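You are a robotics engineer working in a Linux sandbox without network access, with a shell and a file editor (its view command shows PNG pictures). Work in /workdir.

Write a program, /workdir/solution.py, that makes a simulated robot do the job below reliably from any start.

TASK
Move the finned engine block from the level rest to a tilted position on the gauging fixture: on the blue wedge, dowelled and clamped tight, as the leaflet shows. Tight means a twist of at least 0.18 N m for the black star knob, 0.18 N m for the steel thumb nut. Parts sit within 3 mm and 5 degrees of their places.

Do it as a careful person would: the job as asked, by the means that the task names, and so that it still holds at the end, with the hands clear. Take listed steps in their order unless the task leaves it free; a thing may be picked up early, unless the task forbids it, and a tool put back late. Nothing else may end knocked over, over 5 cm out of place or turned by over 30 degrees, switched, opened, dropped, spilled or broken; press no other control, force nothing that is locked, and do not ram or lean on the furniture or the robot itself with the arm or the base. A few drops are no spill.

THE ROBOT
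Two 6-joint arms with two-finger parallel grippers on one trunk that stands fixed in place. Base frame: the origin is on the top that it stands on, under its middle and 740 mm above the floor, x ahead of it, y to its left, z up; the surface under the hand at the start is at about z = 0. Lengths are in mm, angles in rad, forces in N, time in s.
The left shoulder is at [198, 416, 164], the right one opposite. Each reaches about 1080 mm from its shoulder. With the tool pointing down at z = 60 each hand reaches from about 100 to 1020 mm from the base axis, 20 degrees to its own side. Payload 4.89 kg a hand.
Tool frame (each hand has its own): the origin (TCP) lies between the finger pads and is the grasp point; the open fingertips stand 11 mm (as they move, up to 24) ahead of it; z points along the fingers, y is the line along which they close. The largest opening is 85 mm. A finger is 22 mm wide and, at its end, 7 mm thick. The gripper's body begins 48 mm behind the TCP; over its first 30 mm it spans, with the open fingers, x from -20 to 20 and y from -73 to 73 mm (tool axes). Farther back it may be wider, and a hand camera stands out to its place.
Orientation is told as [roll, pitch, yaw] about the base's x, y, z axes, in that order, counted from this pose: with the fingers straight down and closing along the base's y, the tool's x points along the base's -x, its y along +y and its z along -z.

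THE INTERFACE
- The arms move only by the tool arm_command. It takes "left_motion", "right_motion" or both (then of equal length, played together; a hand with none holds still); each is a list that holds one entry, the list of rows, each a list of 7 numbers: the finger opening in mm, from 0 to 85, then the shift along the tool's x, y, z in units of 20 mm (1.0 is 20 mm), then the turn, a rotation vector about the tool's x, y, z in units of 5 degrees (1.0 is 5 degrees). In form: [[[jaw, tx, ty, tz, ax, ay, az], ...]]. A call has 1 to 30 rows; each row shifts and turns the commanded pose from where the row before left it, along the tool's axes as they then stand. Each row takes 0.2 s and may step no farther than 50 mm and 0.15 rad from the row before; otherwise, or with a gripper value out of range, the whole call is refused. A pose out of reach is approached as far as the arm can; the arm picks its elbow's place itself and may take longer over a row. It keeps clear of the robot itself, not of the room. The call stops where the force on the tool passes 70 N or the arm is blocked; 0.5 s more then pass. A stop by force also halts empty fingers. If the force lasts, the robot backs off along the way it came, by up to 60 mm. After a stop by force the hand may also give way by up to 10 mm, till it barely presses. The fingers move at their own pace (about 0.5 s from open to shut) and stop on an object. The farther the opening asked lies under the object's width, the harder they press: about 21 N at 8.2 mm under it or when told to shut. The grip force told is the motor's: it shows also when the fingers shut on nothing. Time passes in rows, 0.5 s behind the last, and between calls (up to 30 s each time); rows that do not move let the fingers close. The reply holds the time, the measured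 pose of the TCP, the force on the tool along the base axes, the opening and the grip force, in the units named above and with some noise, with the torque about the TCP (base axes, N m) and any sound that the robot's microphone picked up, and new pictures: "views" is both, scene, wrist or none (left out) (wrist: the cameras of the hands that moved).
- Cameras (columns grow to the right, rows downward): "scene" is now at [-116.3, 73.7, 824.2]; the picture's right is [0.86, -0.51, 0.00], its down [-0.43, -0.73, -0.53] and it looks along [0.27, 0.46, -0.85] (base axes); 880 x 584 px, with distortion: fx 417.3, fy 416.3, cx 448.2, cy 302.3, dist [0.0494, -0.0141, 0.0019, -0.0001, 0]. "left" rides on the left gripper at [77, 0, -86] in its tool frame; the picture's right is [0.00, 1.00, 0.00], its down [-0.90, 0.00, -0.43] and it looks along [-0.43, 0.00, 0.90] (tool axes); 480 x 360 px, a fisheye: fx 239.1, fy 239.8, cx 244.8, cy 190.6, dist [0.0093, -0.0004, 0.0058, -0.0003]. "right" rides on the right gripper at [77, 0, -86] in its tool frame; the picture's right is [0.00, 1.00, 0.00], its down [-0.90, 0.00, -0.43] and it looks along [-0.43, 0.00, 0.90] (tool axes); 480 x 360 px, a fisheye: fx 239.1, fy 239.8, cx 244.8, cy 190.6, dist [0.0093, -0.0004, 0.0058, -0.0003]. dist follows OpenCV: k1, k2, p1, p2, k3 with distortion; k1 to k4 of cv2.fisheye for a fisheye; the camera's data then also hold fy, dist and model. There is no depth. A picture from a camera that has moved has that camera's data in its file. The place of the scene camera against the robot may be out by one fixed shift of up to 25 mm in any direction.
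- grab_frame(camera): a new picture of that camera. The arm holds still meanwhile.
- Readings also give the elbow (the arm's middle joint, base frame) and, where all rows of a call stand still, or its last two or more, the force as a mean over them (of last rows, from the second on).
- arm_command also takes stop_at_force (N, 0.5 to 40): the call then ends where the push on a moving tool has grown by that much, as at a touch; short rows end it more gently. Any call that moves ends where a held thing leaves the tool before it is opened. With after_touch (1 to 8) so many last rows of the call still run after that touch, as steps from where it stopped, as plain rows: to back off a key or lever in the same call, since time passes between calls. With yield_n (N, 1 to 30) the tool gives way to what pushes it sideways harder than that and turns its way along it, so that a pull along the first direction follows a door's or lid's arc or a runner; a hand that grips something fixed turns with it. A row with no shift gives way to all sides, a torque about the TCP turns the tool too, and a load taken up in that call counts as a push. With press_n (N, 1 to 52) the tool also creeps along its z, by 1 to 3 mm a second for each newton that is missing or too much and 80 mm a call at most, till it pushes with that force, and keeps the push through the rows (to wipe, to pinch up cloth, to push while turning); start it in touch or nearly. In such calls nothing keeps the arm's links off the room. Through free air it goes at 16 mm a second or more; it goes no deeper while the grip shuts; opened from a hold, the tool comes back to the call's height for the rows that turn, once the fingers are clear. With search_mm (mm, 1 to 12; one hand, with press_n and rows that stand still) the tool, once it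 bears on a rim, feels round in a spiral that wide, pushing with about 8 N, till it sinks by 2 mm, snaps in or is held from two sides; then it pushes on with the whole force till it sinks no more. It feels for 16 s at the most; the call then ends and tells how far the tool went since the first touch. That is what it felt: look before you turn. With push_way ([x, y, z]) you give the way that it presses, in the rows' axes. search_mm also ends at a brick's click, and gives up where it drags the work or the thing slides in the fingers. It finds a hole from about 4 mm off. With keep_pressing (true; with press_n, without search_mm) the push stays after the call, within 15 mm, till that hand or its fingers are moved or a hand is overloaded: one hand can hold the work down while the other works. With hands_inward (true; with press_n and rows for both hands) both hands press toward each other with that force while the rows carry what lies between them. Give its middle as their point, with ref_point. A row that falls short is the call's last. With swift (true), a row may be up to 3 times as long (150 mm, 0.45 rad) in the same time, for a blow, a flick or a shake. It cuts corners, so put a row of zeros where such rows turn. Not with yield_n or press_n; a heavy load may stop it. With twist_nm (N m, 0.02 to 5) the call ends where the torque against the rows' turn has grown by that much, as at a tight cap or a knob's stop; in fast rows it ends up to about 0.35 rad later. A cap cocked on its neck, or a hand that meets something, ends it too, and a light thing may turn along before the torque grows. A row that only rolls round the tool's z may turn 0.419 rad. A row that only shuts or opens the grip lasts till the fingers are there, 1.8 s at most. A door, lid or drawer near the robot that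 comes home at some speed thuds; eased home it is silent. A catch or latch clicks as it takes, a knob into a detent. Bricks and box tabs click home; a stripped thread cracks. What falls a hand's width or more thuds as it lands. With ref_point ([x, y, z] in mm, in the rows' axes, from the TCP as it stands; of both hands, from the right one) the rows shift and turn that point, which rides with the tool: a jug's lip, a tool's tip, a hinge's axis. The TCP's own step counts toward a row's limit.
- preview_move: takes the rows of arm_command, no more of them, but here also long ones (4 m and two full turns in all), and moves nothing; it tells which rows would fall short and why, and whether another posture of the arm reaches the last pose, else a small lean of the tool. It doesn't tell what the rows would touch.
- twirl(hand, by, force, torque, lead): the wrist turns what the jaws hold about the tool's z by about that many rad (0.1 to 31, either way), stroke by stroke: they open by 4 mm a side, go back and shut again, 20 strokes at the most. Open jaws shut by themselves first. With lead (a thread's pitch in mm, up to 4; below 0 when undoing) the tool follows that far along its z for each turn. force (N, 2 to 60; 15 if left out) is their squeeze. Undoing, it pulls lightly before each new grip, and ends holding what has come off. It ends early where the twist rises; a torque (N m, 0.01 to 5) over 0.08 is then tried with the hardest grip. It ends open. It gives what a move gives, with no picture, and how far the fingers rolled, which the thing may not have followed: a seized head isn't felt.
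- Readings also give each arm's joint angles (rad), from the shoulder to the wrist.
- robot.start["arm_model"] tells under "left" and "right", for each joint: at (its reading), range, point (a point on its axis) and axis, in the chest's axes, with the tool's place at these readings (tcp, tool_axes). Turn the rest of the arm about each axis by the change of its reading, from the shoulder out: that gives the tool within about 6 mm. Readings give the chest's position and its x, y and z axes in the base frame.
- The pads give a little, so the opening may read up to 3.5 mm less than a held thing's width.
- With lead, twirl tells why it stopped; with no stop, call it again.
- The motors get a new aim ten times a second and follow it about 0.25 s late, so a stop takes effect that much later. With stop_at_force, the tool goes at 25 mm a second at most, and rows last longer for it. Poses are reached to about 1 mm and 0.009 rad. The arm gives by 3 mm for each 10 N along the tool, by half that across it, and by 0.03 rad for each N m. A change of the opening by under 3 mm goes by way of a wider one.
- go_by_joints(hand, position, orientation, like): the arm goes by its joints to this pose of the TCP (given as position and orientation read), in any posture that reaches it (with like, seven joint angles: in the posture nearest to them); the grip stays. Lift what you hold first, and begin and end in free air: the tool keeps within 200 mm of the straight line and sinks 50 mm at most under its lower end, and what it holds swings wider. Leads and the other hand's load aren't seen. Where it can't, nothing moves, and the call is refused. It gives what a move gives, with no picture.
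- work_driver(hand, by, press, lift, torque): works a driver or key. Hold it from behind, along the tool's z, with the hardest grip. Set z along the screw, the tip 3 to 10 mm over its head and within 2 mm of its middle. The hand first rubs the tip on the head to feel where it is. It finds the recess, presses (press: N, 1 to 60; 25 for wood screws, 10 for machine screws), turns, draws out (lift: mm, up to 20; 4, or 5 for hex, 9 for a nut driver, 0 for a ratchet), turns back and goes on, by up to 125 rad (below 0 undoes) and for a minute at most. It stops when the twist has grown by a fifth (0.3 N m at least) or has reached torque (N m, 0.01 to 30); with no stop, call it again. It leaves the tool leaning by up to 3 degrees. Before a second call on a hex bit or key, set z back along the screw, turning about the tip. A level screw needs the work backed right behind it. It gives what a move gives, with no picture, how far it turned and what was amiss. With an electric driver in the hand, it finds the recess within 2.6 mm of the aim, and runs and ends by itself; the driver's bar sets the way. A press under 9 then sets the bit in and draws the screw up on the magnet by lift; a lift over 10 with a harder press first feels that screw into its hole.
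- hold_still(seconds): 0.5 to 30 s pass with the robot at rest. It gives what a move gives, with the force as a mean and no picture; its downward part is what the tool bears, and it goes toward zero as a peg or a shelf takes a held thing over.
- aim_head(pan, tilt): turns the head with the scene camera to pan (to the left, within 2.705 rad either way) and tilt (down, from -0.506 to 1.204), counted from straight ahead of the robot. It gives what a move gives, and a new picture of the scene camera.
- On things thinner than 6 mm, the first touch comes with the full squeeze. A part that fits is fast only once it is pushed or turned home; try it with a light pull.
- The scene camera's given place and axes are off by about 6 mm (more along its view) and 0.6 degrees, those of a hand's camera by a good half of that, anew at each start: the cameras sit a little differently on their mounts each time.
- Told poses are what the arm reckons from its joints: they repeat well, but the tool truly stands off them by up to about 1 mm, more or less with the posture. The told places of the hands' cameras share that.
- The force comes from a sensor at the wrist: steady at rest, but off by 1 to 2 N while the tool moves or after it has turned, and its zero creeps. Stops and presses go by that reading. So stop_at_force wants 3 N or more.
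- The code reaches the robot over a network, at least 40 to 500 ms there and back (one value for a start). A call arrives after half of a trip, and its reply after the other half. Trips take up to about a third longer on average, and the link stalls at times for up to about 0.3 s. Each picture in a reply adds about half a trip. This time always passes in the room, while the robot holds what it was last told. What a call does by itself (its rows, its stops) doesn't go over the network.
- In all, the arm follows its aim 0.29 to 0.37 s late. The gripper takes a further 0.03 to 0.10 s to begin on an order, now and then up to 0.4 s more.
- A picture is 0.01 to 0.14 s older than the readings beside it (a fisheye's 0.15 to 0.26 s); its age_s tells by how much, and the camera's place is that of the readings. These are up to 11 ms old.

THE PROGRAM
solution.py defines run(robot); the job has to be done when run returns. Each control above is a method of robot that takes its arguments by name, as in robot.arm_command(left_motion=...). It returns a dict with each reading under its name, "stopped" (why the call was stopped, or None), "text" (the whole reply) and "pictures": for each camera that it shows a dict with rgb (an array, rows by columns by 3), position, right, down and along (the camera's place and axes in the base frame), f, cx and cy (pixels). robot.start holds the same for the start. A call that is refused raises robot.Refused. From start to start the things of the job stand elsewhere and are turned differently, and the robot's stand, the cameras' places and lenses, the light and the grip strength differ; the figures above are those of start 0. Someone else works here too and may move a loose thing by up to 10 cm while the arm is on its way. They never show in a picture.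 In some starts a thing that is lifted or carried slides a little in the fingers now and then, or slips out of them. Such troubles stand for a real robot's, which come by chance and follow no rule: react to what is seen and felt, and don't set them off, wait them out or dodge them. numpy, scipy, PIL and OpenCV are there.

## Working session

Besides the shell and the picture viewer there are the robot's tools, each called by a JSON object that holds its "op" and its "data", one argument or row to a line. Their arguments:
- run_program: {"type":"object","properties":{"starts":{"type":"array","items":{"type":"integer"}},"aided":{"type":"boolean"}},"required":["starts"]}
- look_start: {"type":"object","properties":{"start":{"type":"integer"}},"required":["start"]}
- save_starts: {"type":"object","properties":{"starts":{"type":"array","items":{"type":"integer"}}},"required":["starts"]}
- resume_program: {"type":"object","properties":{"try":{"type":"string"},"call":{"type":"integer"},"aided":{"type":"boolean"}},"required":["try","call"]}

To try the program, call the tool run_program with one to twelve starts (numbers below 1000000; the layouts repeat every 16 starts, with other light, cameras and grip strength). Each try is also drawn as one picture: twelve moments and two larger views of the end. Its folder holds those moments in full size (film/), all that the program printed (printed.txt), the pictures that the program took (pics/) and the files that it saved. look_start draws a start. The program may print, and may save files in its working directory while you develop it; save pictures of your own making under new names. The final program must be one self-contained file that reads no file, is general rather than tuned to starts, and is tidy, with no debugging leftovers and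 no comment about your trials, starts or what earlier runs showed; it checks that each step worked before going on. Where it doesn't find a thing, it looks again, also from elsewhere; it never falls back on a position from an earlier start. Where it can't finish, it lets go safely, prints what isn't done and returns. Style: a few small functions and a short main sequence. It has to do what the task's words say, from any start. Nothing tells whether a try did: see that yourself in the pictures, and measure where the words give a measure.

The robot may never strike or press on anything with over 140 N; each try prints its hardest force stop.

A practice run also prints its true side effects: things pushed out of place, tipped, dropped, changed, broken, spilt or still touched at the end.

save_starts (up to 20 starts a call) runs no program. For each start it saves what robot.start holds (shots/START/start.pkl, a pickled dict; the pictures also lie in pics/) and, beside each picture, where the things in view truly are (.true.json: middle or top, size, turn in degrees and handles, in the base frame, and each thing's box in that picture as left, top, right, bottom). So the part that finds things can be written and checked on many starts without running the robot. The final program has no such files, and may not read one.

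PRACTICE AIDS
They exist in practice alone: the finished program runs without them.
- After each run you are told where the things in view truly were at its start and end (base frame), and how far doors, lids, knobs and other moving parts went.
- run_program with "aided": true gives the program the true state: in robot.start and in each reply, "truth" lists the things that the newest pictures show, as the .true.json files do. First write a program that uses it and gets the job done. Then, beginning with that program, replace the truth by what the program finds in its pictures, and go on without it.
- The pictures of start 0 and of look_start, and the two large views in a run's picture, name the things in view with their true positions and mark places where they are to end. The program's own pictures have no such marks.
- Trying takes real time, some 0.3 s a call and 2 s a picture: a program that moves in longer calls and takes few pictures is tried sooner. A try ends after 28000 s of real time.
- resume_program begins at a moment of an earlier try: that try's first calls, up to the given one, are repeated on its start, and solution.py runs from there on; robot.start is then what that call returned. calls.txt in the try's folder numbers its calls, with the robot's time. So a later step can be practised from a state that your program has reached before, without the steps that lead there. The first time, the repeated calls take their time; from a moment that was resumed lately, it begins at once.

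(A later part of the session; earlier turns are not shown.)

```bash
cd /workdir; ls; ls src exp; cat build.sh; cat src/a_shapes.py
```

```text
__pycache__
build.sh
crops.py
exp
geo.py
lib.py
mont.py
off.py
pics
runs
shots
solution.py
src
start0
summ.py
vis.py
exp:
bound.pkl
common.py
data.py
e1.py
e2.py
e3.py
e4.py
e5.py
e6.py
m1.pkl
m1.py
m2.py
m3.py
m4.py
m5.py
m6.py
meas1.py
meas2.py
meas3.py
mounts.pkl
offhand.py
p1.py
s1.py
selfcol.py
truth.py

src:
a_shapes.py
b_arm.py
c_fit.py
d_parts.py
e_find.py
#!/bin/bash
# usage: build.sh file...  (concatenates into solution.py)
cd /workdir; cat "$@" > solution.py; python3 -m py_compile solution.py
"""Set the finned engine block up on the blue wedge of the gauging fixture.

Lengths are in mm and angles in degrees, but for joint angles (rad). Poses are 4 x 4 matrices.
"""
from dataclasses import dataclass, field

import cv2
import numpy as np
from numpy.linalg import inv, norm
from scipy.spatial.transform import Rotation

# ---------------------------------------------------------------- poses

EYE = np.eye(4)
DOWN = np.diag([-1.0, 1.0, -1.0, 1.0])
UP = np.array([0.0, 0.0, 1.0])


class Trouble(Exception):
    """A step did not work."""


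def frame(x=0, y=0, z=0, rx=0, ry=0, rz=0):
    """The pose with this shift and this rotation vector."""
    pose = np.eye(4)
    pose[:3, :3] = Rotation.from_rotvec([rx, ry, rz], degrees=True).as_matrix()
    pose[:3, 3] = x, y, z
    return pose


def numbers(pose):
    """The shift and rotation vector of a pose."""
    return np.r_[pose[:3, 3], Rotation.from_matrix(pose[:3, :3]).as_rotvec(degrees=True)]


def put(pose, points):
    return points @ pose[..., :3, :3].swapaxes(-1, -2) + pose[..., None, :3, 3]


def unit(vectors):
    return vectors / (norm(vectors, axis=-1, keepdims=True) + 1e-12)


def angle(a, b):
    return np.degrees(np.arccos(np.clip(unit(a) @ unit(b), -1, 1)))


def line(start, end, mm=20, degrees=6):
    """Evenly spaced poses from just after start up to end."""
    step = numbers(inv(start) @ end)
    count = int(max(norm(step[:3]) / mm, norm(step[3:]) / degrees)) + 1
    return np.array([start @ frame(*step * k / count) for k in range(1, count + 1)])


# ---------------------------------------------------------------- shapes

def ring(radius, z, x=0, y=0, corners=20):
    turn = np.linspace(0, 2 * np.pi, corners, endpoint=False)
    radius = radius * 2 / (1 + np.cos(np.pi / corners))
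    return np.c_[x + radius * np.cos(turn), y + radius * np.sin(turn), np.full(corners, z)]


def oblong(x0, x1, half, z, y=0):
    return np.array([[x0, y - half, z], [x1, y - half, z], [x1, y + half, z], [x0, y + half, z]], float)


class Shape:
    """Convex solids, and points on the edges that a camera sees of them."""

    def __init__(self):
        self.solids, self.corners = [], []
        self.edges = np.zeros((0, 14))

    def edge(self, a, b, normal, other, sharp):
        """Each row: a point, its tangent, the two faces' normals, whether it shows off the outline, and its weight."""
        count = max(1, round(norm(b - a) / 3))
        points = a + (b - a) * (np.arange(count)[:, None] + 0.5) / count
        rest = np.tile(np.r_[unit(b - a), normal, other, sharp, norm(b - a) / count / 3], (count, 1))
        self.edges = np.vstack([self.edges, np.c_[points, rest]])

    def mark(self, outline, at=EYE, facing=1):
        """A hole's rim or a label's border on a face that looks along z."""
        outline, normal = put(at, outline), facing * at[:3, 2]
        for a, b in zip(outline, np.roll(outline, -1, 0)):
            self.edge(a, b, normal, normal, True)

    def solid(self, low, high, at=EYE, rims="ss", sides=True):
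        """The solid between two anticlockwise outlines; each rim is sharp (s), rounded (r) or unseen (-)."""
        low, high = put(at, low), put(at, high)
        walls = unit(np.cross(np.roll(low, -1, 0) - low, high - low))
        lids = [sign * unit(np.cross(o[1] - o[0], o[2] - o[1])) for sign, o in ((-1, low), (1, high))]
        normals = np.vstack([walls, *lids])
        self.solids.append(np.c_[normals, -(normals * np.vstack([low, low[0], high[0]])).sum(1)])
        self.corners.append(np.vstack([low, high]))
        for i, wall in enumerate(walls):
            for outline, lid, rim in zip((low, high), lids, rims):
                if rim != "-":
                    self.edge(outline[i], outline[(i + 1) % len(low)], wall, lid, rim == "s")
            if sides:
                self.edge(low[i], high[i], wall, walls[i - 1], wall @ walls[i - 1] < 0.7)

    def box(self, x0, x1, half, z0, z1, **how):
        self.solid(oblong(x0, x1, half, z0), oblong(x0, x1, half, z1), **how)

    def drum(self, radius, z0, z1, x=0, y=0, **how):
        self.solid(ring(radius, z0, x, y), ring(radius, z1, x, y), **how)

    def pin(self, radius, z0, z1, tip_radius, z2, x=0, at=EYE):
        self.drum(radius, z0, z1, x, at=at, rims="sr")
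        self.solid(ring(radius, z1, x), ring(tip_radius, z2, x), at, rims="-s")

    def distance(self, points, within=40):
        """How far points are from the solids at least, told only up to `within`."""
        result = np.full(len(points), float(within))
        for planes, corners in zip(self.solids, self.corners):
            outside = norm(points - np.clip(points, corners.min(0), corners.max(0)), axis=1)
            near = outside < result
            gap = (points[near] @ planes[:, :3].T + planes[:, 3]).max(1)
            result[near] = np.minimum(result[near], np.maximum(gap, outside[near]))
        return result


PLATE_TOP, STUD_X, STUD_TOP = 16, 160, 37
FACE = frame(70, 0, 44, ry=20)
DOWEL_X, LONG_STUD, BLOCK_TOP = 39, 99.5, 78


def fixture_shape():
    """The origin is on the table under the TILT pin; x runs toward the stud."""
    shape = Shape()
    shape.box(-180, 220, 60, 0, PLATE_TOP - 1.5, rims="-r")
    shape.box(-178.5, 218.5, 58.5, 0, PLATE_TOP, rims="--", sides=False)
    shape.box(-155, -55, 28, PLATE_TOP, 24)
    shape.pin(6, PLATE_TOP, 29.5, 3, 36)
    shape.pin(4, PLATE_TOP, STUD_TOP - 1, 3, STUD_TOP, STUD_X)
    for x in (-66, -144):
        shape.pin(6, 24, 31.5, 3, 38, x)
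    for x in (-166, 206):
        for y in (-46, 46):
            shape.mark(ring(8, PLATE_TOP + 1, x, y))
            shape.drum(6, PLATE_TOP, PLATE_TOP + 6, x, y, rims="--", sides=False)
    shape.mark(oblong(44.3, 95, 6.3, PLATE_TOP, -45.8))
    shape.mark(oblong(-127.7, -80.7, 6.3, PLATE_TOP, -45.8))
    return shape


def wedge_shape(face=FACE):
    """The origin is at the foot of the large hole; x runs toward the small one."""
    shape = Shape()
    shape.box(-12.5, 176, 28, 0, 8)
    shape.box(-54, 54, 28, -14, 0, at=face, rims="rs")
    shape.solid(oblong(16, 107, 28, 8), put(face, oblong(-53, 53, 28, -14)), rims="--", sides=False)
    shape.pin(4, 0, LONG_STUD - 1, 3, LONG_STUD, at=face)
    shape.mark(ring(6.4, 8))
    shape.mark(ring(4.5, 8, STUD_X))
    for x in (-DOWEL_X, DOWEL_X):
        shape.mark(ring(6.3, 0, x), face)
    return shape


def block_shape():
    shape = Shape()
    quarter = np.radians(np.linspace(0, 90, 5))
    corner = np.c_[17.2 + 10.6 * np.cos(quarter), 17.2 + 10.6 * np.sin(quarter), 0 * quarter]
    fin = np.vstack([put(frame(rz=turn), corner) for turn in range(0, 360, 90)])
    shape.box(-50, 50, 28, 0, 10)
    shape.box(-27.5, 27.5, 24.5, 10, 36)
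    shape.solid(fin + 39 * UP, fin + BLOCK_TOP * UP, rims="-s")
    shape.mark(ring(19.4, BLOCK_TOP))
    shape.mark(ring(19.4, 0), facing=-1)
    for side in (-1, 1):
        shape.mark(ring(6.4, 10, side * DOWEL_X))
        shape.mark(ring(6.4, 0, side * DOWEL_X), facing=-1)
        shape.mark(ring(7.6, 27), frame(z=23.5, rx=90 * side))
        for y in (-20.6, 20.6):
            shape.mark(ring(2.4, BLOCK_TOP, side * 20.6, y, 10))
    return shape


def collar_shape(boss, radius, height, hole):
    """A bored round on a boss, as the thumb nut and the clamp disc are."""
    shape = Shape()
    shape.drum(boss, 0, 5, rims="s-")
    shape.drum(radius, 5, height)
    shape.mark(ring(hole, height))
    shape.mark(ring(hole, 0), facing=-1)
    return shape


def knob_shape():
    shape = Shape()
    star = ring(1, 0, corners=24) * (18 + 1.5 * np.cos(np.arange(24) * np.pi / 2))[:, None]
    shape.drum(11, 0, 14, rims="s-")
    shape.solid(star + 14 * UP, star + 26.5 * UP)
    shape.mark(ring(4.5, 0), facing=-1)
    return shape


def dowel_shape():
    shape = Shape()
    shape.drum(6, 4, 32, rims="rr")
    shape.solid(ring(6, 32), ring(4, 36), rims="-s")
    shape.solid(ring(4, 0), ring(6, 4), rims="s-")
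    return shape
```

```bash
cd /workdir; cat src/b_arm.py
```

```text
# ---------------------------------------------------------------- the arm's geometry

SHOULDER = np.array([60.0, 420.0, 164.0])
UPPER_ARM, FOREARM, WRIST_SIDE, WRIST_AHEAD, WRIST_TO_TCP = 425.0, 392.2, 133.8, 100.0, 242.1
JOINT_LOW = np.array([-2.6, -0.85, 0.38, 0.0, 0.35, -2.95])
JOINT_HIGH = np.array([2.0, 1.5, 2.74, 4.0, 2.8, 2.95])
FOLDED = np.array([-0.55, 1.3, 0.75, np.pi / 2])
PARKED = np.r_[1, FOLDED, 0]
MIRROR = np.diag([1.0, -1.0, 1.0, 1.0])
HEAD_POLE = (np.array([[-60.0, 0, 0]]), np.array([[-60.0, 0, 900]]), 52)
HAND_HULL = np.array([[0, y, -7, 28] for y in (-42, 0, 42)] + [[0, y, -50, 24] for y in (-66, -22, 22, 66)]
                     + [[74, 0, -107, 36], [37, 0, -107, 36], [-35, 0, -97, 30], [0, 0, -91, 65], [0, 0, -142, 65]], float)


def dot(a, b):
    return (a * b).sum(-1, keepdims=True)


def arm_plane(swing):
    """The level unit vectors along the arm and toward the side that its links are set off to."""
    ahead = np.concatenate([np.cos(swing), -np.sin(swing), 0 * swing], -1)
    return ahead, np.cross(ahead, UP)


def joints_for(tcp):
    """The left arm's six joint angles for an array of poses; nan where out of reach."""
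    x, z = tcp[..., :3, 0], tcp[..., :3, 2]
    wrist = tcp[..., :3, 3] - WRIST_TO_TCP * z - SHOULDER
    with np.errstate(invalid="ignore"):
        offset = np.arcsin(WRIST_SIDE / norm(wrist[..., :2], axis=-1, keepdims=True))
        swing = -np.arctan2(wrist[..., 1:2], wrist[..., :1]) - offset
        ahead, side = arm_plane(swing)
        pitch = np.arctan2(-dot(z, ahead), -z[..., 2:])
        link = np.cos(pitch) * ahead - np.sin(pitch) * UP
        out, high = dot(wrist - WRIST_AHEAD * link, ahead), dot(wrist - WRIST_AHEAD * link, UP)
        elbow = np.arccos((out ** 2 + high ** 2 - UPPER_ARM ** 2 - FOREARM ** 2) / (2 * UPPER_ARM * FOREARM))
        lift = np.arctan2(out, high) - np.arctan2(FOREARM * np.sin(elbow), UPPER_ARM + FOREARM * np.cos(elbow))
        roll = np.arctan2(dot(np.cross(link, x), z), -dot(link, x))
        return np.concatenate([swing, lift, elbow, lift + elbow - pitch, np.arccos(dot(z, side)), roll], -1)


def skeleton(joints):
    """The TCP poses for an array of joint angles, with the sideways axis, the elbow and the first wrist joint."""
    swing, lift, bend, tip, tilt, roll = np.split(joints, 6, -1)
    ahead, side = arm_plane(swing)
    elbow = SHOULDER + UPPER_ARM * (np.sin(lift) * ahead + np.cos(lift) * UP)
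    wrist = elbow + FOREARM * (np.sin(lift + bend) * ahead + np.cos(lift + bend) * UP)
    link = np.cos(lift + bend - tip) * ahead - np.sin(lift + bend - tip) * UP
    z = np.sin(tilt) * np.cross(link, side) + np.cos(tilt) * side
    x = np.sin(roll) * np.cross(z, link) - np.cos(roll) * link
    tcp = np.tile(EYE, (len(joints), 1, 1))
    place = wrist + WRIST_SIDE * side + WRIST_AHEAD * link + WRIST_TO_TCP * z
    tcp[:, :3] = np.stack([x, np.cross(z, x), z, place], -1)
    return tcp, side, elbow, wrist


def fingertip(opening):
    """How far the fingertips stand ahead of the TCP."""
    return np.sqrt(57.15 ** 2 - (opening / 2 - 4.9) ** 2) - 32.5


def hand_balls(opening):
    """Balls (x, y, z, radius) that fill the gripper and its camera."""
    tip, half = fingertip(opening), opening / 2
    finger = [[x, half + 3.5, tip - back, 3.6] for x in (-7.8, 0, 7.8) for back in (3.3, 10, 17, 24, 31)]
    finger += [[x, half + 8, tip - back, 5] for x in (-5, 5) for back in (10, 19, 28)]
    for x in (-9, 9):
        finger += [[x, half + 10, tip - 44, 11], [x, half + 22, tip - 45, 9], [x, half + 23, tip - 57, 12],
                   [x, half / 2 + 41, tip / 2 - 60, 12], [x, half / 3 + 51, -65, 9], [0, 30, -75, 22]]
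    body = [[0, 0, -68, 20], [0, 0, -105, 40], [0, 0, -140, 42], [0, 0, -190, 45], [0, 0, -242, 58],
            [80, 0, -96, 24], [50, 0, -112, 18], [-38, 0, -96, 15]]
    box = [[-48, y, z, 6] for y in (-11, 0, 11) for z in (-84, -93, -102, -111)]
    return np.vstack([finger, np.array(finger) * [1, -1, 1, 1], body, box])


def carried(tcp, balls):
    """Balls given in the tool's frame, at each of an array of poses."""
    return np.dstack([put(tcp, balls[:, :3]), np.tile(balls[:, 3], (len(tcp), 1))])


def strung(start, end, radius, count):
    """Balls along a link, at each of an array of poses."""
    centres = np.linspace(start, end, count, axis=1)
    return np.dstack([centres, np.full(centres.shape[:2], radius)])


def links(joints):
    """The arm's links as (start, end, radius), from its foot to its hand, for an array of joint angles."""
    tcp, side, elbow, wrist = skeleton(joints)
    shoulder, hand = SHOULDER + 0 * side, put(tcp, np.array([[0, 0, -WRIST_TO_TCP], [20, 0, -50]]))
    return [(shoulder * [1, 1, 0], shoulder + 17 * UP, 75), (shoulder, shoulder + 158 * side, 60),
            (shoulder + 138 * side, elbow + 138 * side, 52), (elbow, wrist, 50),
            (wrist, wrist + WRIST_SIDE * side, 58), (hand[:, 0], hand[:, 1], 85)]


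def link_gap(balls, obstacles):
    """The least distance of the balls from the links, at each pose."""
    gaps = []
    for start, end, radius in obstacles:
        along, away = (end - start)[:, None], balls[..., :3] - start[:, None]
        nearest = along * np.clip(dot(away, along) / dot(along, along), 0, 1)
        gaps.append((norm(away - nearest, axis=-1) - balls[..., 3] - radius).min(1))
    return np.min(gaps, 0)


def room_gap(balls, things):
    """The least distance of the balls from the things, at each pose."""
    centres, radii = balls[..., :3].reshape(-1, 3), balls[..., 3].ravel()
    gaps = np.full(len(radii), 25.0)
    for shape, pose in things:
        gaps = np.minimum(gaps, shape.distance(put(inv(pose), centres), 90) - radii)
    return gaps.reshape(balls.shape[:2]).min(1)


def joint_path(stations):
    """Poses, half a row apart, along straight lines in joint space through the stations."""
    path = []
    for start, end in zip(stations, stations[1:]):
        coarse = skeleton(np.linspace(start, end, 9))[0]
        steps = np.array([numbers(inv(a) @ b) for a, b in zip(coarse, coarse[1:])])
        count = int(8 * max(norm(steps[:, :3], axis=1).max() / 35, norm(steps[:, 3:], axis=1).max() / 7.5)) + 1
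        path.append(skeleton(np.linspace(start, end, 2 * count + 1)[1:])[0])
    return np.concatenate(path)


def detours(start, goal):
    """Lists of joint angles to go by way of, from the most direct to the most roundabout."""
    yield []
    raised = [[frame(z=max(0, height - end[2, 3])) @ end for end in (start, goal)] for height in (80, 130, 180, 240, 320)]
    for ends in raised:
        outward = [frame(*90 * unit((end[:3, 3] - SHOULDER) * [1, 1, 0])) @ end for end in ends]
        high, far = joints_for(np.array(ends)), joints_for(np.array(outward))
        yield from (high, far, [high[0], *far, high[1]])
    for high in joints_for(np.array(raised)):
        yield [high[0], *(np.r_[end[0], FOLDED, end[5]] for end in high), high[1]]


# ---------------------------------------------------------------- moving

class Hand:
    """One of the robot's arms, with its latest readings. The right one is reckoned as the left one's mirror image."""

    def __init__(self, robot, side):
        self.robot, self.side, self.jaw, self.other = robot, side, 85.0, None
        self.flip = EYE if side == "left" else MIRROR
        self.read(robot.start)

    def read(self, reply):
        self.reply, self.stopped = reply, reply.get("stopped")
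        self.tcp = frame(*reply[self.side + "_position"])
        self.tcp[:3, :3] = Rotation.from_euler("xyz", reply[self.side + "_orientation"]).as_matrix() @ DOWN[:3, :3]
        self.opening = reply[self.side + "_opening"]

    def joints(self):
        return np.delete(self.reply[self.side + "_joint angles"], 2)

    def mirrored(self, poses):
        return self.flip @ poses @ self.flip

    def balls(self):
        """Balls that fill the arm as it stands, from its foot to its forearm."""
        return np.vstack([strung(*link, 8)[0] for link in links(self.joints()[None])[:4]]) * np.diag(self.flip)

    def leeway(self, poses, opening, things, load=None):
        """The room to spare at each of an array of poses; negative where a pose can't be taken."""
        joints = joints_for(self.mirrored(poses))
        good = ((joints > JOINT_LOW) & (joints < JOINT_HIGH)).all(1)
        result = np.full(len(poses), -99.0)
        if not good.any():
            return result
        own, tcp, flip = links(joints[good]), poses[good], np.diag(self.flip)
        hand, hull = carried(tcp, hand_balls(opening)), carried(tcp, HAND_HULL)
        if load is not None:
            hand, hull = (np.hstack([balls, carried(tcp, load)]) for balls in (hand, hull))
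        arm = np.hstack([strung(*link, count) for link, count in zip(own[1:5], (4, 8, 7, 3))]) * flip
        other = [(a * [1, -1, 1], b * [1, -1, 1], radius) for a, b, radius in links(self.other.joints()[None])]
        result[good] = np.min([link_gap(np.hstack([hull * flip, strung(*own[4][:2], 66, 3)[:, :2]]), own[:3]) - 10,
                               link_gap(np.hstack([hull, arm]) * flip, [*other, HEAD_POLE]) - 10,
                               room_gap(hand, things), room_gap(arm, things) - 4,
                               np.where((hand[..., 2] - hand[..., 3]).min(1) > 1.5, 25, -1)], 0)
        return result

    def route(self, start, goal, opening, things, load=None):
        """A free way between two poses; None if there is none."""
        needed = min(15, self.leeway(np.array([start, goal]), opening, things, load).min() - 2)
        ends = self.mirrored(np.array([start, goal]))
        for detour in detours(*ends):
            stations = np.array([joints_for(ends[0]), *detour, joints_for(ends[1])])
            if np.isfinite(stations).all():
                path = self.mirrored(joint_path(stations))
                if self.leeway(path, opening, things, load).min() > needed:
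                    return path[1::2]
        return None

    def play(self, poses, jaws=None, start=None, **options):
        """Go through the poses, one row each; tells whether nothing stopped the hand."""
        steps = [numbers(inv(a) @ b) for a, b in zip([self.tcp if start is None else start, *poses], poses)]
        rows = [[float(jaw), *(step[:3] / 20).tolist(), *(step[3:] / 5).tolist()]
                for jaw, step in zip(jaws or [self.jaw] * len(steps), steps)]
        for first in range(0, len(rows), 30):
            self.read(self.robot.arm_command(**{self.side + "_motion": [rows[first:first + 30]]}, **options))
            if self.stopped:
                return False
        return True

    def slide(self, goal, mm=20, degrees=6, **options):
        return self.play(line(self.tcp, goal, mm, degrees), **options)

    def park(self):
        """Fold the arm up from a free place; this also brings an elbow that hangs down to the top."""
        for _ in range(4):
            if abs(self.joints() - PARKED).max() < 0.1:
                return
            self.play(self.mirrored(joint_path([self.joints(), PARKED]))[1::2])
        raise Trouble(f"the {self.side} arm does not fold up")

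    def set_jaw(self, opening):
        self.jaw = float(np.clip(opening, 0, 85))
        self.play([self.tcp])

    def snap(self):
        return self.robot.grab_frame(camera=self.side)["pictures"][self.side]
```

```bash
cd /workdir; cat src/c_fit.py src/d_parts.py src/e_find.py
```

```text
# ---------------------------------------------------------------- measuring in pictures

class View:
    """A picture of the hand camera; `mount` is the camera's true place against its told one."""

    mount = EYE

    def __init__(self, picture, tcp, opening, arms):
        self.picture, self.tcp = picture, tcp
        self.told = frame(*picture["position"])
        self.told[:3, :3] = Rotation.from_matrix(np.transpose([picture[k] for k in ("right", "down", "along")])).as_matrix()
        self.image = np.log(cv2.GaussianBlur(picture["rgb"].astype(np.float32), (0, 0), 0.6) + 25)
        slope = (cv2.Sobel(self.image, -1, 1, 0) + 1j * cv2.Sobel(self.image, -1, 0, 1)) / 8
        grain = (slope ** 2).sum(2) / ((abs(slope) ** 2).sum(2) + 0.05 ** 2)
        self.grain = cv2.GaussianBlur(grain.real, (0, 0), 1) + 1j * cv2.GaussianBlur(grain.imag, (0, 0), 1)
        self.tint = cv2.blur(self.image[..., ::2] - self.image[..., 1:2], (3, 3))
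        self.free = np.zeros(self.image.shape[:2], np.uint8)
        cv2.circle(self.free, (round(picture["cx"]), round(picture["cy"])), 262, 1, -1)
        for piece in finger_pieces(opening):
            cv2.fillConvexPoly(self.free, cv2.convexHull(self.project(put(tcp, piece)).round().astype(np.int32)), 0)
        for *centre, radius in arms:
            ray = np.array(centre) - self.told[:3, 3]
            if angle(ray, self.told[:3, 2]) < 75 and norm(ray) > 1.2 * radius:
                pixel = self.project(np.array([centre]))[0].round().astype(int)
                cv2.circle(self.free, pixel, int(1.1 * picture["f"] * np.arcsin(radius / norm(ray))), 0, -1)
        self.free = cv2.erode(self.free, np.ones((5, 5), np.uint8), borderValue=0)

    def camera(self):
        return self.told @ self.mount

    def project(self, points, nudge=EYE):
        x, y, z = put(inv(self.camera() @ nudge).astype(points.dtype), points).T
        radius, lens = np.hypot(x, y) + 1e-6, self.picture
        slant = np.minimum(np.arctan2(radius, z), 1.5)
        scale = slant * np.polyval(np.float32([*lens["dist"][::-1], 1]), slant ** 2) / radius
        return np.c_[lens["f"] * scale * x + lens["cx"], lens["fy"] * scale * y + lens["cy"]]

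    def outline(self, shape, pose, others=()):
        """The shape's edge points that are in view, their pixels, the edges' normals there, and their weights."""
        eye = self.camera()[:3, 3]
        rays = put(inv(pose), eye[None]) - shape.edges[:, :3]
        one, two = (dot(rays, shape.edges[:, k:k + 3])[:, 0] > 0 for k in (6, 9))
        edges = shape.edges[np.where(shape.edges[:, 12] > 0, one | two, one != two)]
        points = put(pose, edges[:, :3])
        pixels, onward = np.split(self.project(np.vstack([points, put(pose, edges[:, :3] + 0.05 * edges[:, 3:6])])), 2)
        seen = (sample(self.free, pixels) > 0) & ~hidden(points, eye, [(shape, pose), *others])
        return edges[seen, :3], pixels[seen], unit(onward - pixels)[seen, ::-1] * [1, -1], edges[seen, 13]


def sample(image, pixels):
    """The picture's values at an array of (column, row)."""
    column, row = (np.clip(pixels[..., k] + 0.5, 0, image.shape[1 - k] - 1).astype(int) for k in (0, 1))
    return image[row, column]


def finger_pieces(opening):
    """Clouds of points whose hulls cover the fingers and the palm in the hand camera's picture."""
    tip, half = fingertip(opening), opening / 2
    pad = [(11, half, tip), (11, half + 8, tip), (11, half, tip - 38), (8, half + 15, tip - 22), (8, half + 15, tip - 38)]
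    knuckle = [(20, half + 1, tip - 37), (20, half + 30, tip - 41), (20, 5, -62), (20, 22, -62)]
    link = [(14, half + 12, tip - 41), (14, half + 34, tip - 43), (14, half / 2 + 58, -58), (14, half / 2 + 50, -75), (14, 22, -70)]
    palm = [(22, -40, -55), (22, 40, -55), (22, 40, -90), (22, -40, -90)]
    return [np.vstack([np.array(piece) * [1, side, 1], np.array(piece) * [-1, side, 1]])
            for piece in (pad, knuckle, link, palm) for side in (-1, 1)]


def hidden(points, eye, things):
    """Which points lie behind one of the things, seen from the eye."""
    result = np.zeros(len(points), bool)
    for shape, pose in things:
        local = put(inv(pose), np.vstack([points, eye]))
        for planes in shape.solids:
            side = local @ planes[:, :3].T + planes[:, 3] + 0.3
            near, far = side[:-1], side[-1]
            crossing = near / (near - far + 1e-9)
            enters = np.where(near > 0, np.where(far > 0, 2, crossing), 0).max(1)
            leaves = np.where((near <= 0) & (far > 0), crossing, 1).min(1)
            result |= enters < leaves
    return result


def match_edges(view, shape, pose, others, reach):
    """The shape's edge points in view, the picture's edges next to them, their normals, strengths and weights."""
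    points, pixels, normals, weights = view.outline(shape, pose, others)
    if not len(points):
        return points, pixels, normals, weights, weights
    tangents = normals[:, ::-1] * [-1, 1]
    offsets = np.arange(-reach - 1, reach + 1.01, 0.5)
    across = pixels[:, None] + offsets[:, None] * normals[:, None]
    profile = sum(cv2.remap(view.image, np.float32(across + k * tangents[:, None]), None, cv2.INTER_CUBIC) for k in (-1, 0, 1))
    slope = norm(profile[:, 2:] - profile[:, :-2], axis=2) / 3
    before, middle, after = slope[:, :-2], slope[:, 1:-1], slope[:, 2:]
    peaks = middle * (middle >= before) * (middle >= after)
    best = np.arange(len(points)), (np.sqrt(peaks) * np.exp(-0.5 * (offsets[2:-2] / reach) ** 2)).argmax(1)
    bend = np.minimum(before[best] - 2 * middle[best] + after[best], -1e-6)
    shift = offsets[2:-2][best[1]] + np.clip(0.25 * (before[best] - after[best]) / bend, -0.5, 0.5)
    return points, pixels + shift[:, None] * normals, normals, weights * np.clip(peaks[best] / 0.07 - 0.25, 0, 1), weights


def fit(shape, pose, views, spread, pivot=None, others=(), reaches=(6, 4, 3, 2, 1.5), calibrate=False):
    """Fit a shape's edges to the pictures; returns the pose and the share of its edges that were found there.

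    `spread` tells how far the pose may be out along and about the axes of `pivot`.
    """
    pivot = frame(*pose[:3, 3]) if pivot is None else pivot
    scale = np.r_[spread, (6, 6, 6, 0.5, 0.5, 0.5) if calibrate else ()]
    guess = np.zeros(len(scale))

    def placed(guess):
        return pivot @ frame(*(guess * scale)[:6]) @ inv(pivot) @ pose, frame(*(guess * scale)[6:])

    def misses(guess):
        moved, nudge = placed(guess)
        return np.concatenate([dot(view.project(put(moved, points), nudge) - found, normals)[:, 0]
                               for view, (points, found, normals, *_) in zip(views, matches)])

    for reach in reaches:
        matches = [match_edges(view, shape, placed(guess)[0], others, reach) for view in views]
        strength, miss = np.concatenate([match[3] for match in matches]), misses(guess)
        slopes = np.transpose([(misses(guess + 1e-3 * one) - miss) / 1e-3 for one in np.eye(len(guess))])
        step = 0 * guess
        for tolerance in np.geomspace(reach, reach / 4, 8):
            weight = strength / (1 + ((miss + slopes @ step) / tolerance) ** 2) ** 2
            step = -np.linalg.solve(slopes.T * weight @ slopes + np.eye(len(guess)), slopes.T * weight @ miss + guess)
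        guess = guess + step
        if calibrate:
            View.mount, guess[6:] = View.mount @ placed(guess)[1], 0
    return placed(guess)[0], strength @ (abs(misses(guess)) < 0.8) / max(sum(match[4].sum() for match in matches), 8)


# ---------------------------------------------------------------- the parts and their grips

SPREAD, BACK_OFF = 16, 50
ROUND = [frame(rz=turn) for turn in range(0, 360, 15)]
HALF_TURN = [EYE, frame(rz=180)]


@dataclass(eq=False)
class Kind:
    """A sort of part: `width` lies between the fingers, `sink` is how deep it slides onto its seat.

    `turns` leave it looking the same, `rests` are the ways it lies on a level surface (upright first),
    and `grips` are (cost, tool pose in the part's frame).
    """
    name: str
    shape: Shape
    width: float = 0
    sink: float = 0
    turns: list = field(default_factory=lambda: [EYE])
    rests: list = field(default_factory=lambda: [EYE])
    grips: list = field(default_factory=list)

    def grip_at(self, point, depth, leans, cost=0):
        """Add grips that close along the y of `point`, lean about it and reach `depth` past it."""
        self.grips += [(cost + (abs(lean) / 18) ** 2 + (lean < 0), point @ frame(ry=lean) @ DOWN @ frame(z=depth - fingertip(self.width)))
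                       for lean in leans]
        return self


@dataclass(eq=False)
class Part:
    kind: Kind
    pose: np.ndarray
    fitted: bool = False


def lying(radius, middle, tilt=90):
    return frame(z=radius, ry=tilt) @ frame(z=-middle)


def collar(name, boss, radius, height, hole, sink):
    kind = Kind(name, collar_shape(boss, radius, height, hole), 2 * radius, sink, ROUND,
                [EYE, frame(z=height, ry=180), lying(radius, height / 2)])
    return kind


LEANS = (0, 10, -10, 20, -20, 30, -30, 40, -40, 50, -50)
FIXTURE = Kind("fixture", fixture_shape())
WEDGE = Kind("blue wedge", wedge_shape(), 8, 21)
for turn in (90, -90):
    WEDGE.grip_at(FACE @ frame(z=72, rz=turn), 18, (20, -20, 30, -30))
NUT = collar("thumb nut", 9, 15, 18, 4.5, 13).grip_at(frame(z=11), 5, LEANS)
DISC = collar("clamp disc", 18.5, 25, 15, 4.8, 26.5)
for lean in LEANS:
    DISC.grip_at(frame(z=6.5 + 11 * np.sin(np.radians(abs(lean)))), 0, [lean])
KNOB = Kind("star knob", knob_shape(), 36, 11.5, ROUND, [EYE, frame(z=26.5, ry=180), lying(17, 20, 70)])
KNOB.grip_at(frame(z=20), 7, LEANS)
DOWEL = Kind("dowel", dowel_shape(), 12, 12, ROUND + [frame(z=36, rx=180) @ turn for turn in ROUND], [EYE, lying(6, 18)])
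DOWEL.grip_at(frame(z=28), 5, LEANS).grip_at(frame(z=28), 3, (65, -65))
BLOCK = Kind("engine block", block_shape(), 55.6, LONG_STUD, HALF_TURN,
             [EYE, frame(z=28, rx=90) @ frame(z=-39), frame(z=BLOCK_TOP, rx=180)])
BLOCK.grip_at(frame(z=58), 14, LEANS).grip_at(frame(z=58, rz=90), 14, LEANS)


def roomiest(hand, kind, pose, grip, things, lift):
    """Of the tool poses that hold the part with this grip, the one with the most room, and its score."""
    poses, wide = pose @ np.array(kind.turns) @ grip, kind.width + SPREAD
    room = np.array([hand.leeway(poses, kind.width, things), hand.leeway(poses, wide, things),
                     hand.leeway(poses @ frame(z=-BACK_OFF), wide, things), hand.leeway(frame(*lift) @ poses, kind.width, things)])
    roll = np.nan_to_num(joints_for(poses)[:, 5])
    scores = np.where(room.min(0) > 1, np.minimum(room, 12).mean(0) - 0.3 * abs(roll), -np.inf)
    return poses[scores.argmax()], scores.max()
# ---------------------------------------------------------------- finding things

CELL = 4
CELLS = np.stack(np.meshgrid(np.arange(0.0, 800, CELL), np.arange(-480.0, 1240, CELL), 0, indexing="ij"), -1)[:, :, 0]
CEILING = np.clip(90 + 1.4 * (CELLS[..., 0] - 260), 90, 280)


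def bench_tint(views):
    """The commonest tint in the pictures."""
    tints = np.vstack([view.tint[view.free > 0][::20] for view in views])
    middle = np.median(tints, 0)
    for _ in range(10):
        middle = tints[norm(tints - middle, axis=1) < 0.07].mean(0)
    return middle


def carve(views):
    """How high things may stand over each cell: up to where some picture shows bare bench behind."""
    tint = bench_tint(views)
    bare = [(view.free > 0) & (norm(view.tint - tint, axis=2) < 0.06) & (abs(view.grain) < 0.25) for view in views]
    heights, taken = 0 * CEILING, CEILING > 0
    for z in range(4, 280, 8):
        for view, mask in zip(views, bare):
            taken[taken] = ~sample(mask, view.project(np.float32(CELLS[taken] + z * UP)))
        taken &= z < CEILING
        heights[taken] = z + 4
    return heights


def find_oblong(inside, outside, length, width):
    """The pose, up to a half turn, of the oblong that best covers `inside` and has `outside` round it."""
    size, best = int(norm(inside.shape)), (-np.inf, None)
    box = np.array([length, width]) // CELL // 2 * 2 + 1
    for yaw in np.arange(0, 180, 1.5):
        place = frame(*np.array(inside.shape) / 2, rz=yaw) @ frame(-size / 2, -size / 2)
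        within, without = (cv2.warpAffine(np.float32(mask.T), place[:2, [0, 1, 3]], (size, size), flags=cv2.WARP_INVERSE_MAP)
                           for mask in (inside, outside))
        rim = cv2.boxFilter(without, -1, box + 8, normalize=False) - cv2.boxFilter(without, -1, box, normalize=False)
        _, score, _, at = cv2.minMaxLoc(2 * cv2.blur(within, box) + rim / np.float32(np.prod(box + 8) - np.prod(box)))
        if score > best[0]:
            best = score, frame(*CELLS[0, 0] + CELL * (place @ frame(*at))[:3, 3], rz=yaw)
    return best[1]


def agreement(view, shape, pose, shifts):
    """How well the picture's edges run along the shape's, for each small shift of it."""
    outline = view.outline(shape, pose)
    points, pixels, normals, weights = (column[::len(outline[0]) // 80 + 1] for column in outline)
    points = put(pose, points)
    slopes = view.project((points + np.eye(3)[:, None]).reshape(-1, 3)).reshape(3, -1) - pixels.ravel()
    moved = pixels + (shifts @ slopes).reshape(len(shifts), -1, 2)
    return (sample(view.grain, moved) @ (weights * (normals @ [1, -1j]) ** 2)).real / max(weights.sum(), 8)


def best_views(views, point, count=4):
    """The pictures that show a point from the steepest."""
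    around = point + ring(25, 0, corners=4)
    views = [view for view in views if sample(view.free, view.project(around)).all()]
    return sorted(views, key=lambda view: angle(view.camera()[:3, 3] - point, UP))[:count]


def search(shape, attitudes, spots, views):
    """For each patch of the spots and each attitude, the best score and pose; the best of all first."""
    found = []
    patches = np.unique(spots[:, :2] // 48, axis=0, return_inverse=True)[1]
    for patch in (spots[patches == k] for k in np.unique(patches)):
        middle = patch.mean(0)
        near = best_views(views, middle)
        for attitude in attitudes if near else ():
            scores = sum(agreement(view, shape, frame(*middle) @ attitude, patch - middle) for view in near) / max(len(near), 2)
            found.append((scores.max(), frame(*patch[scores.argmax()]) @ attitude))
    return sorted(found, key=lambda one: -one[0])
```

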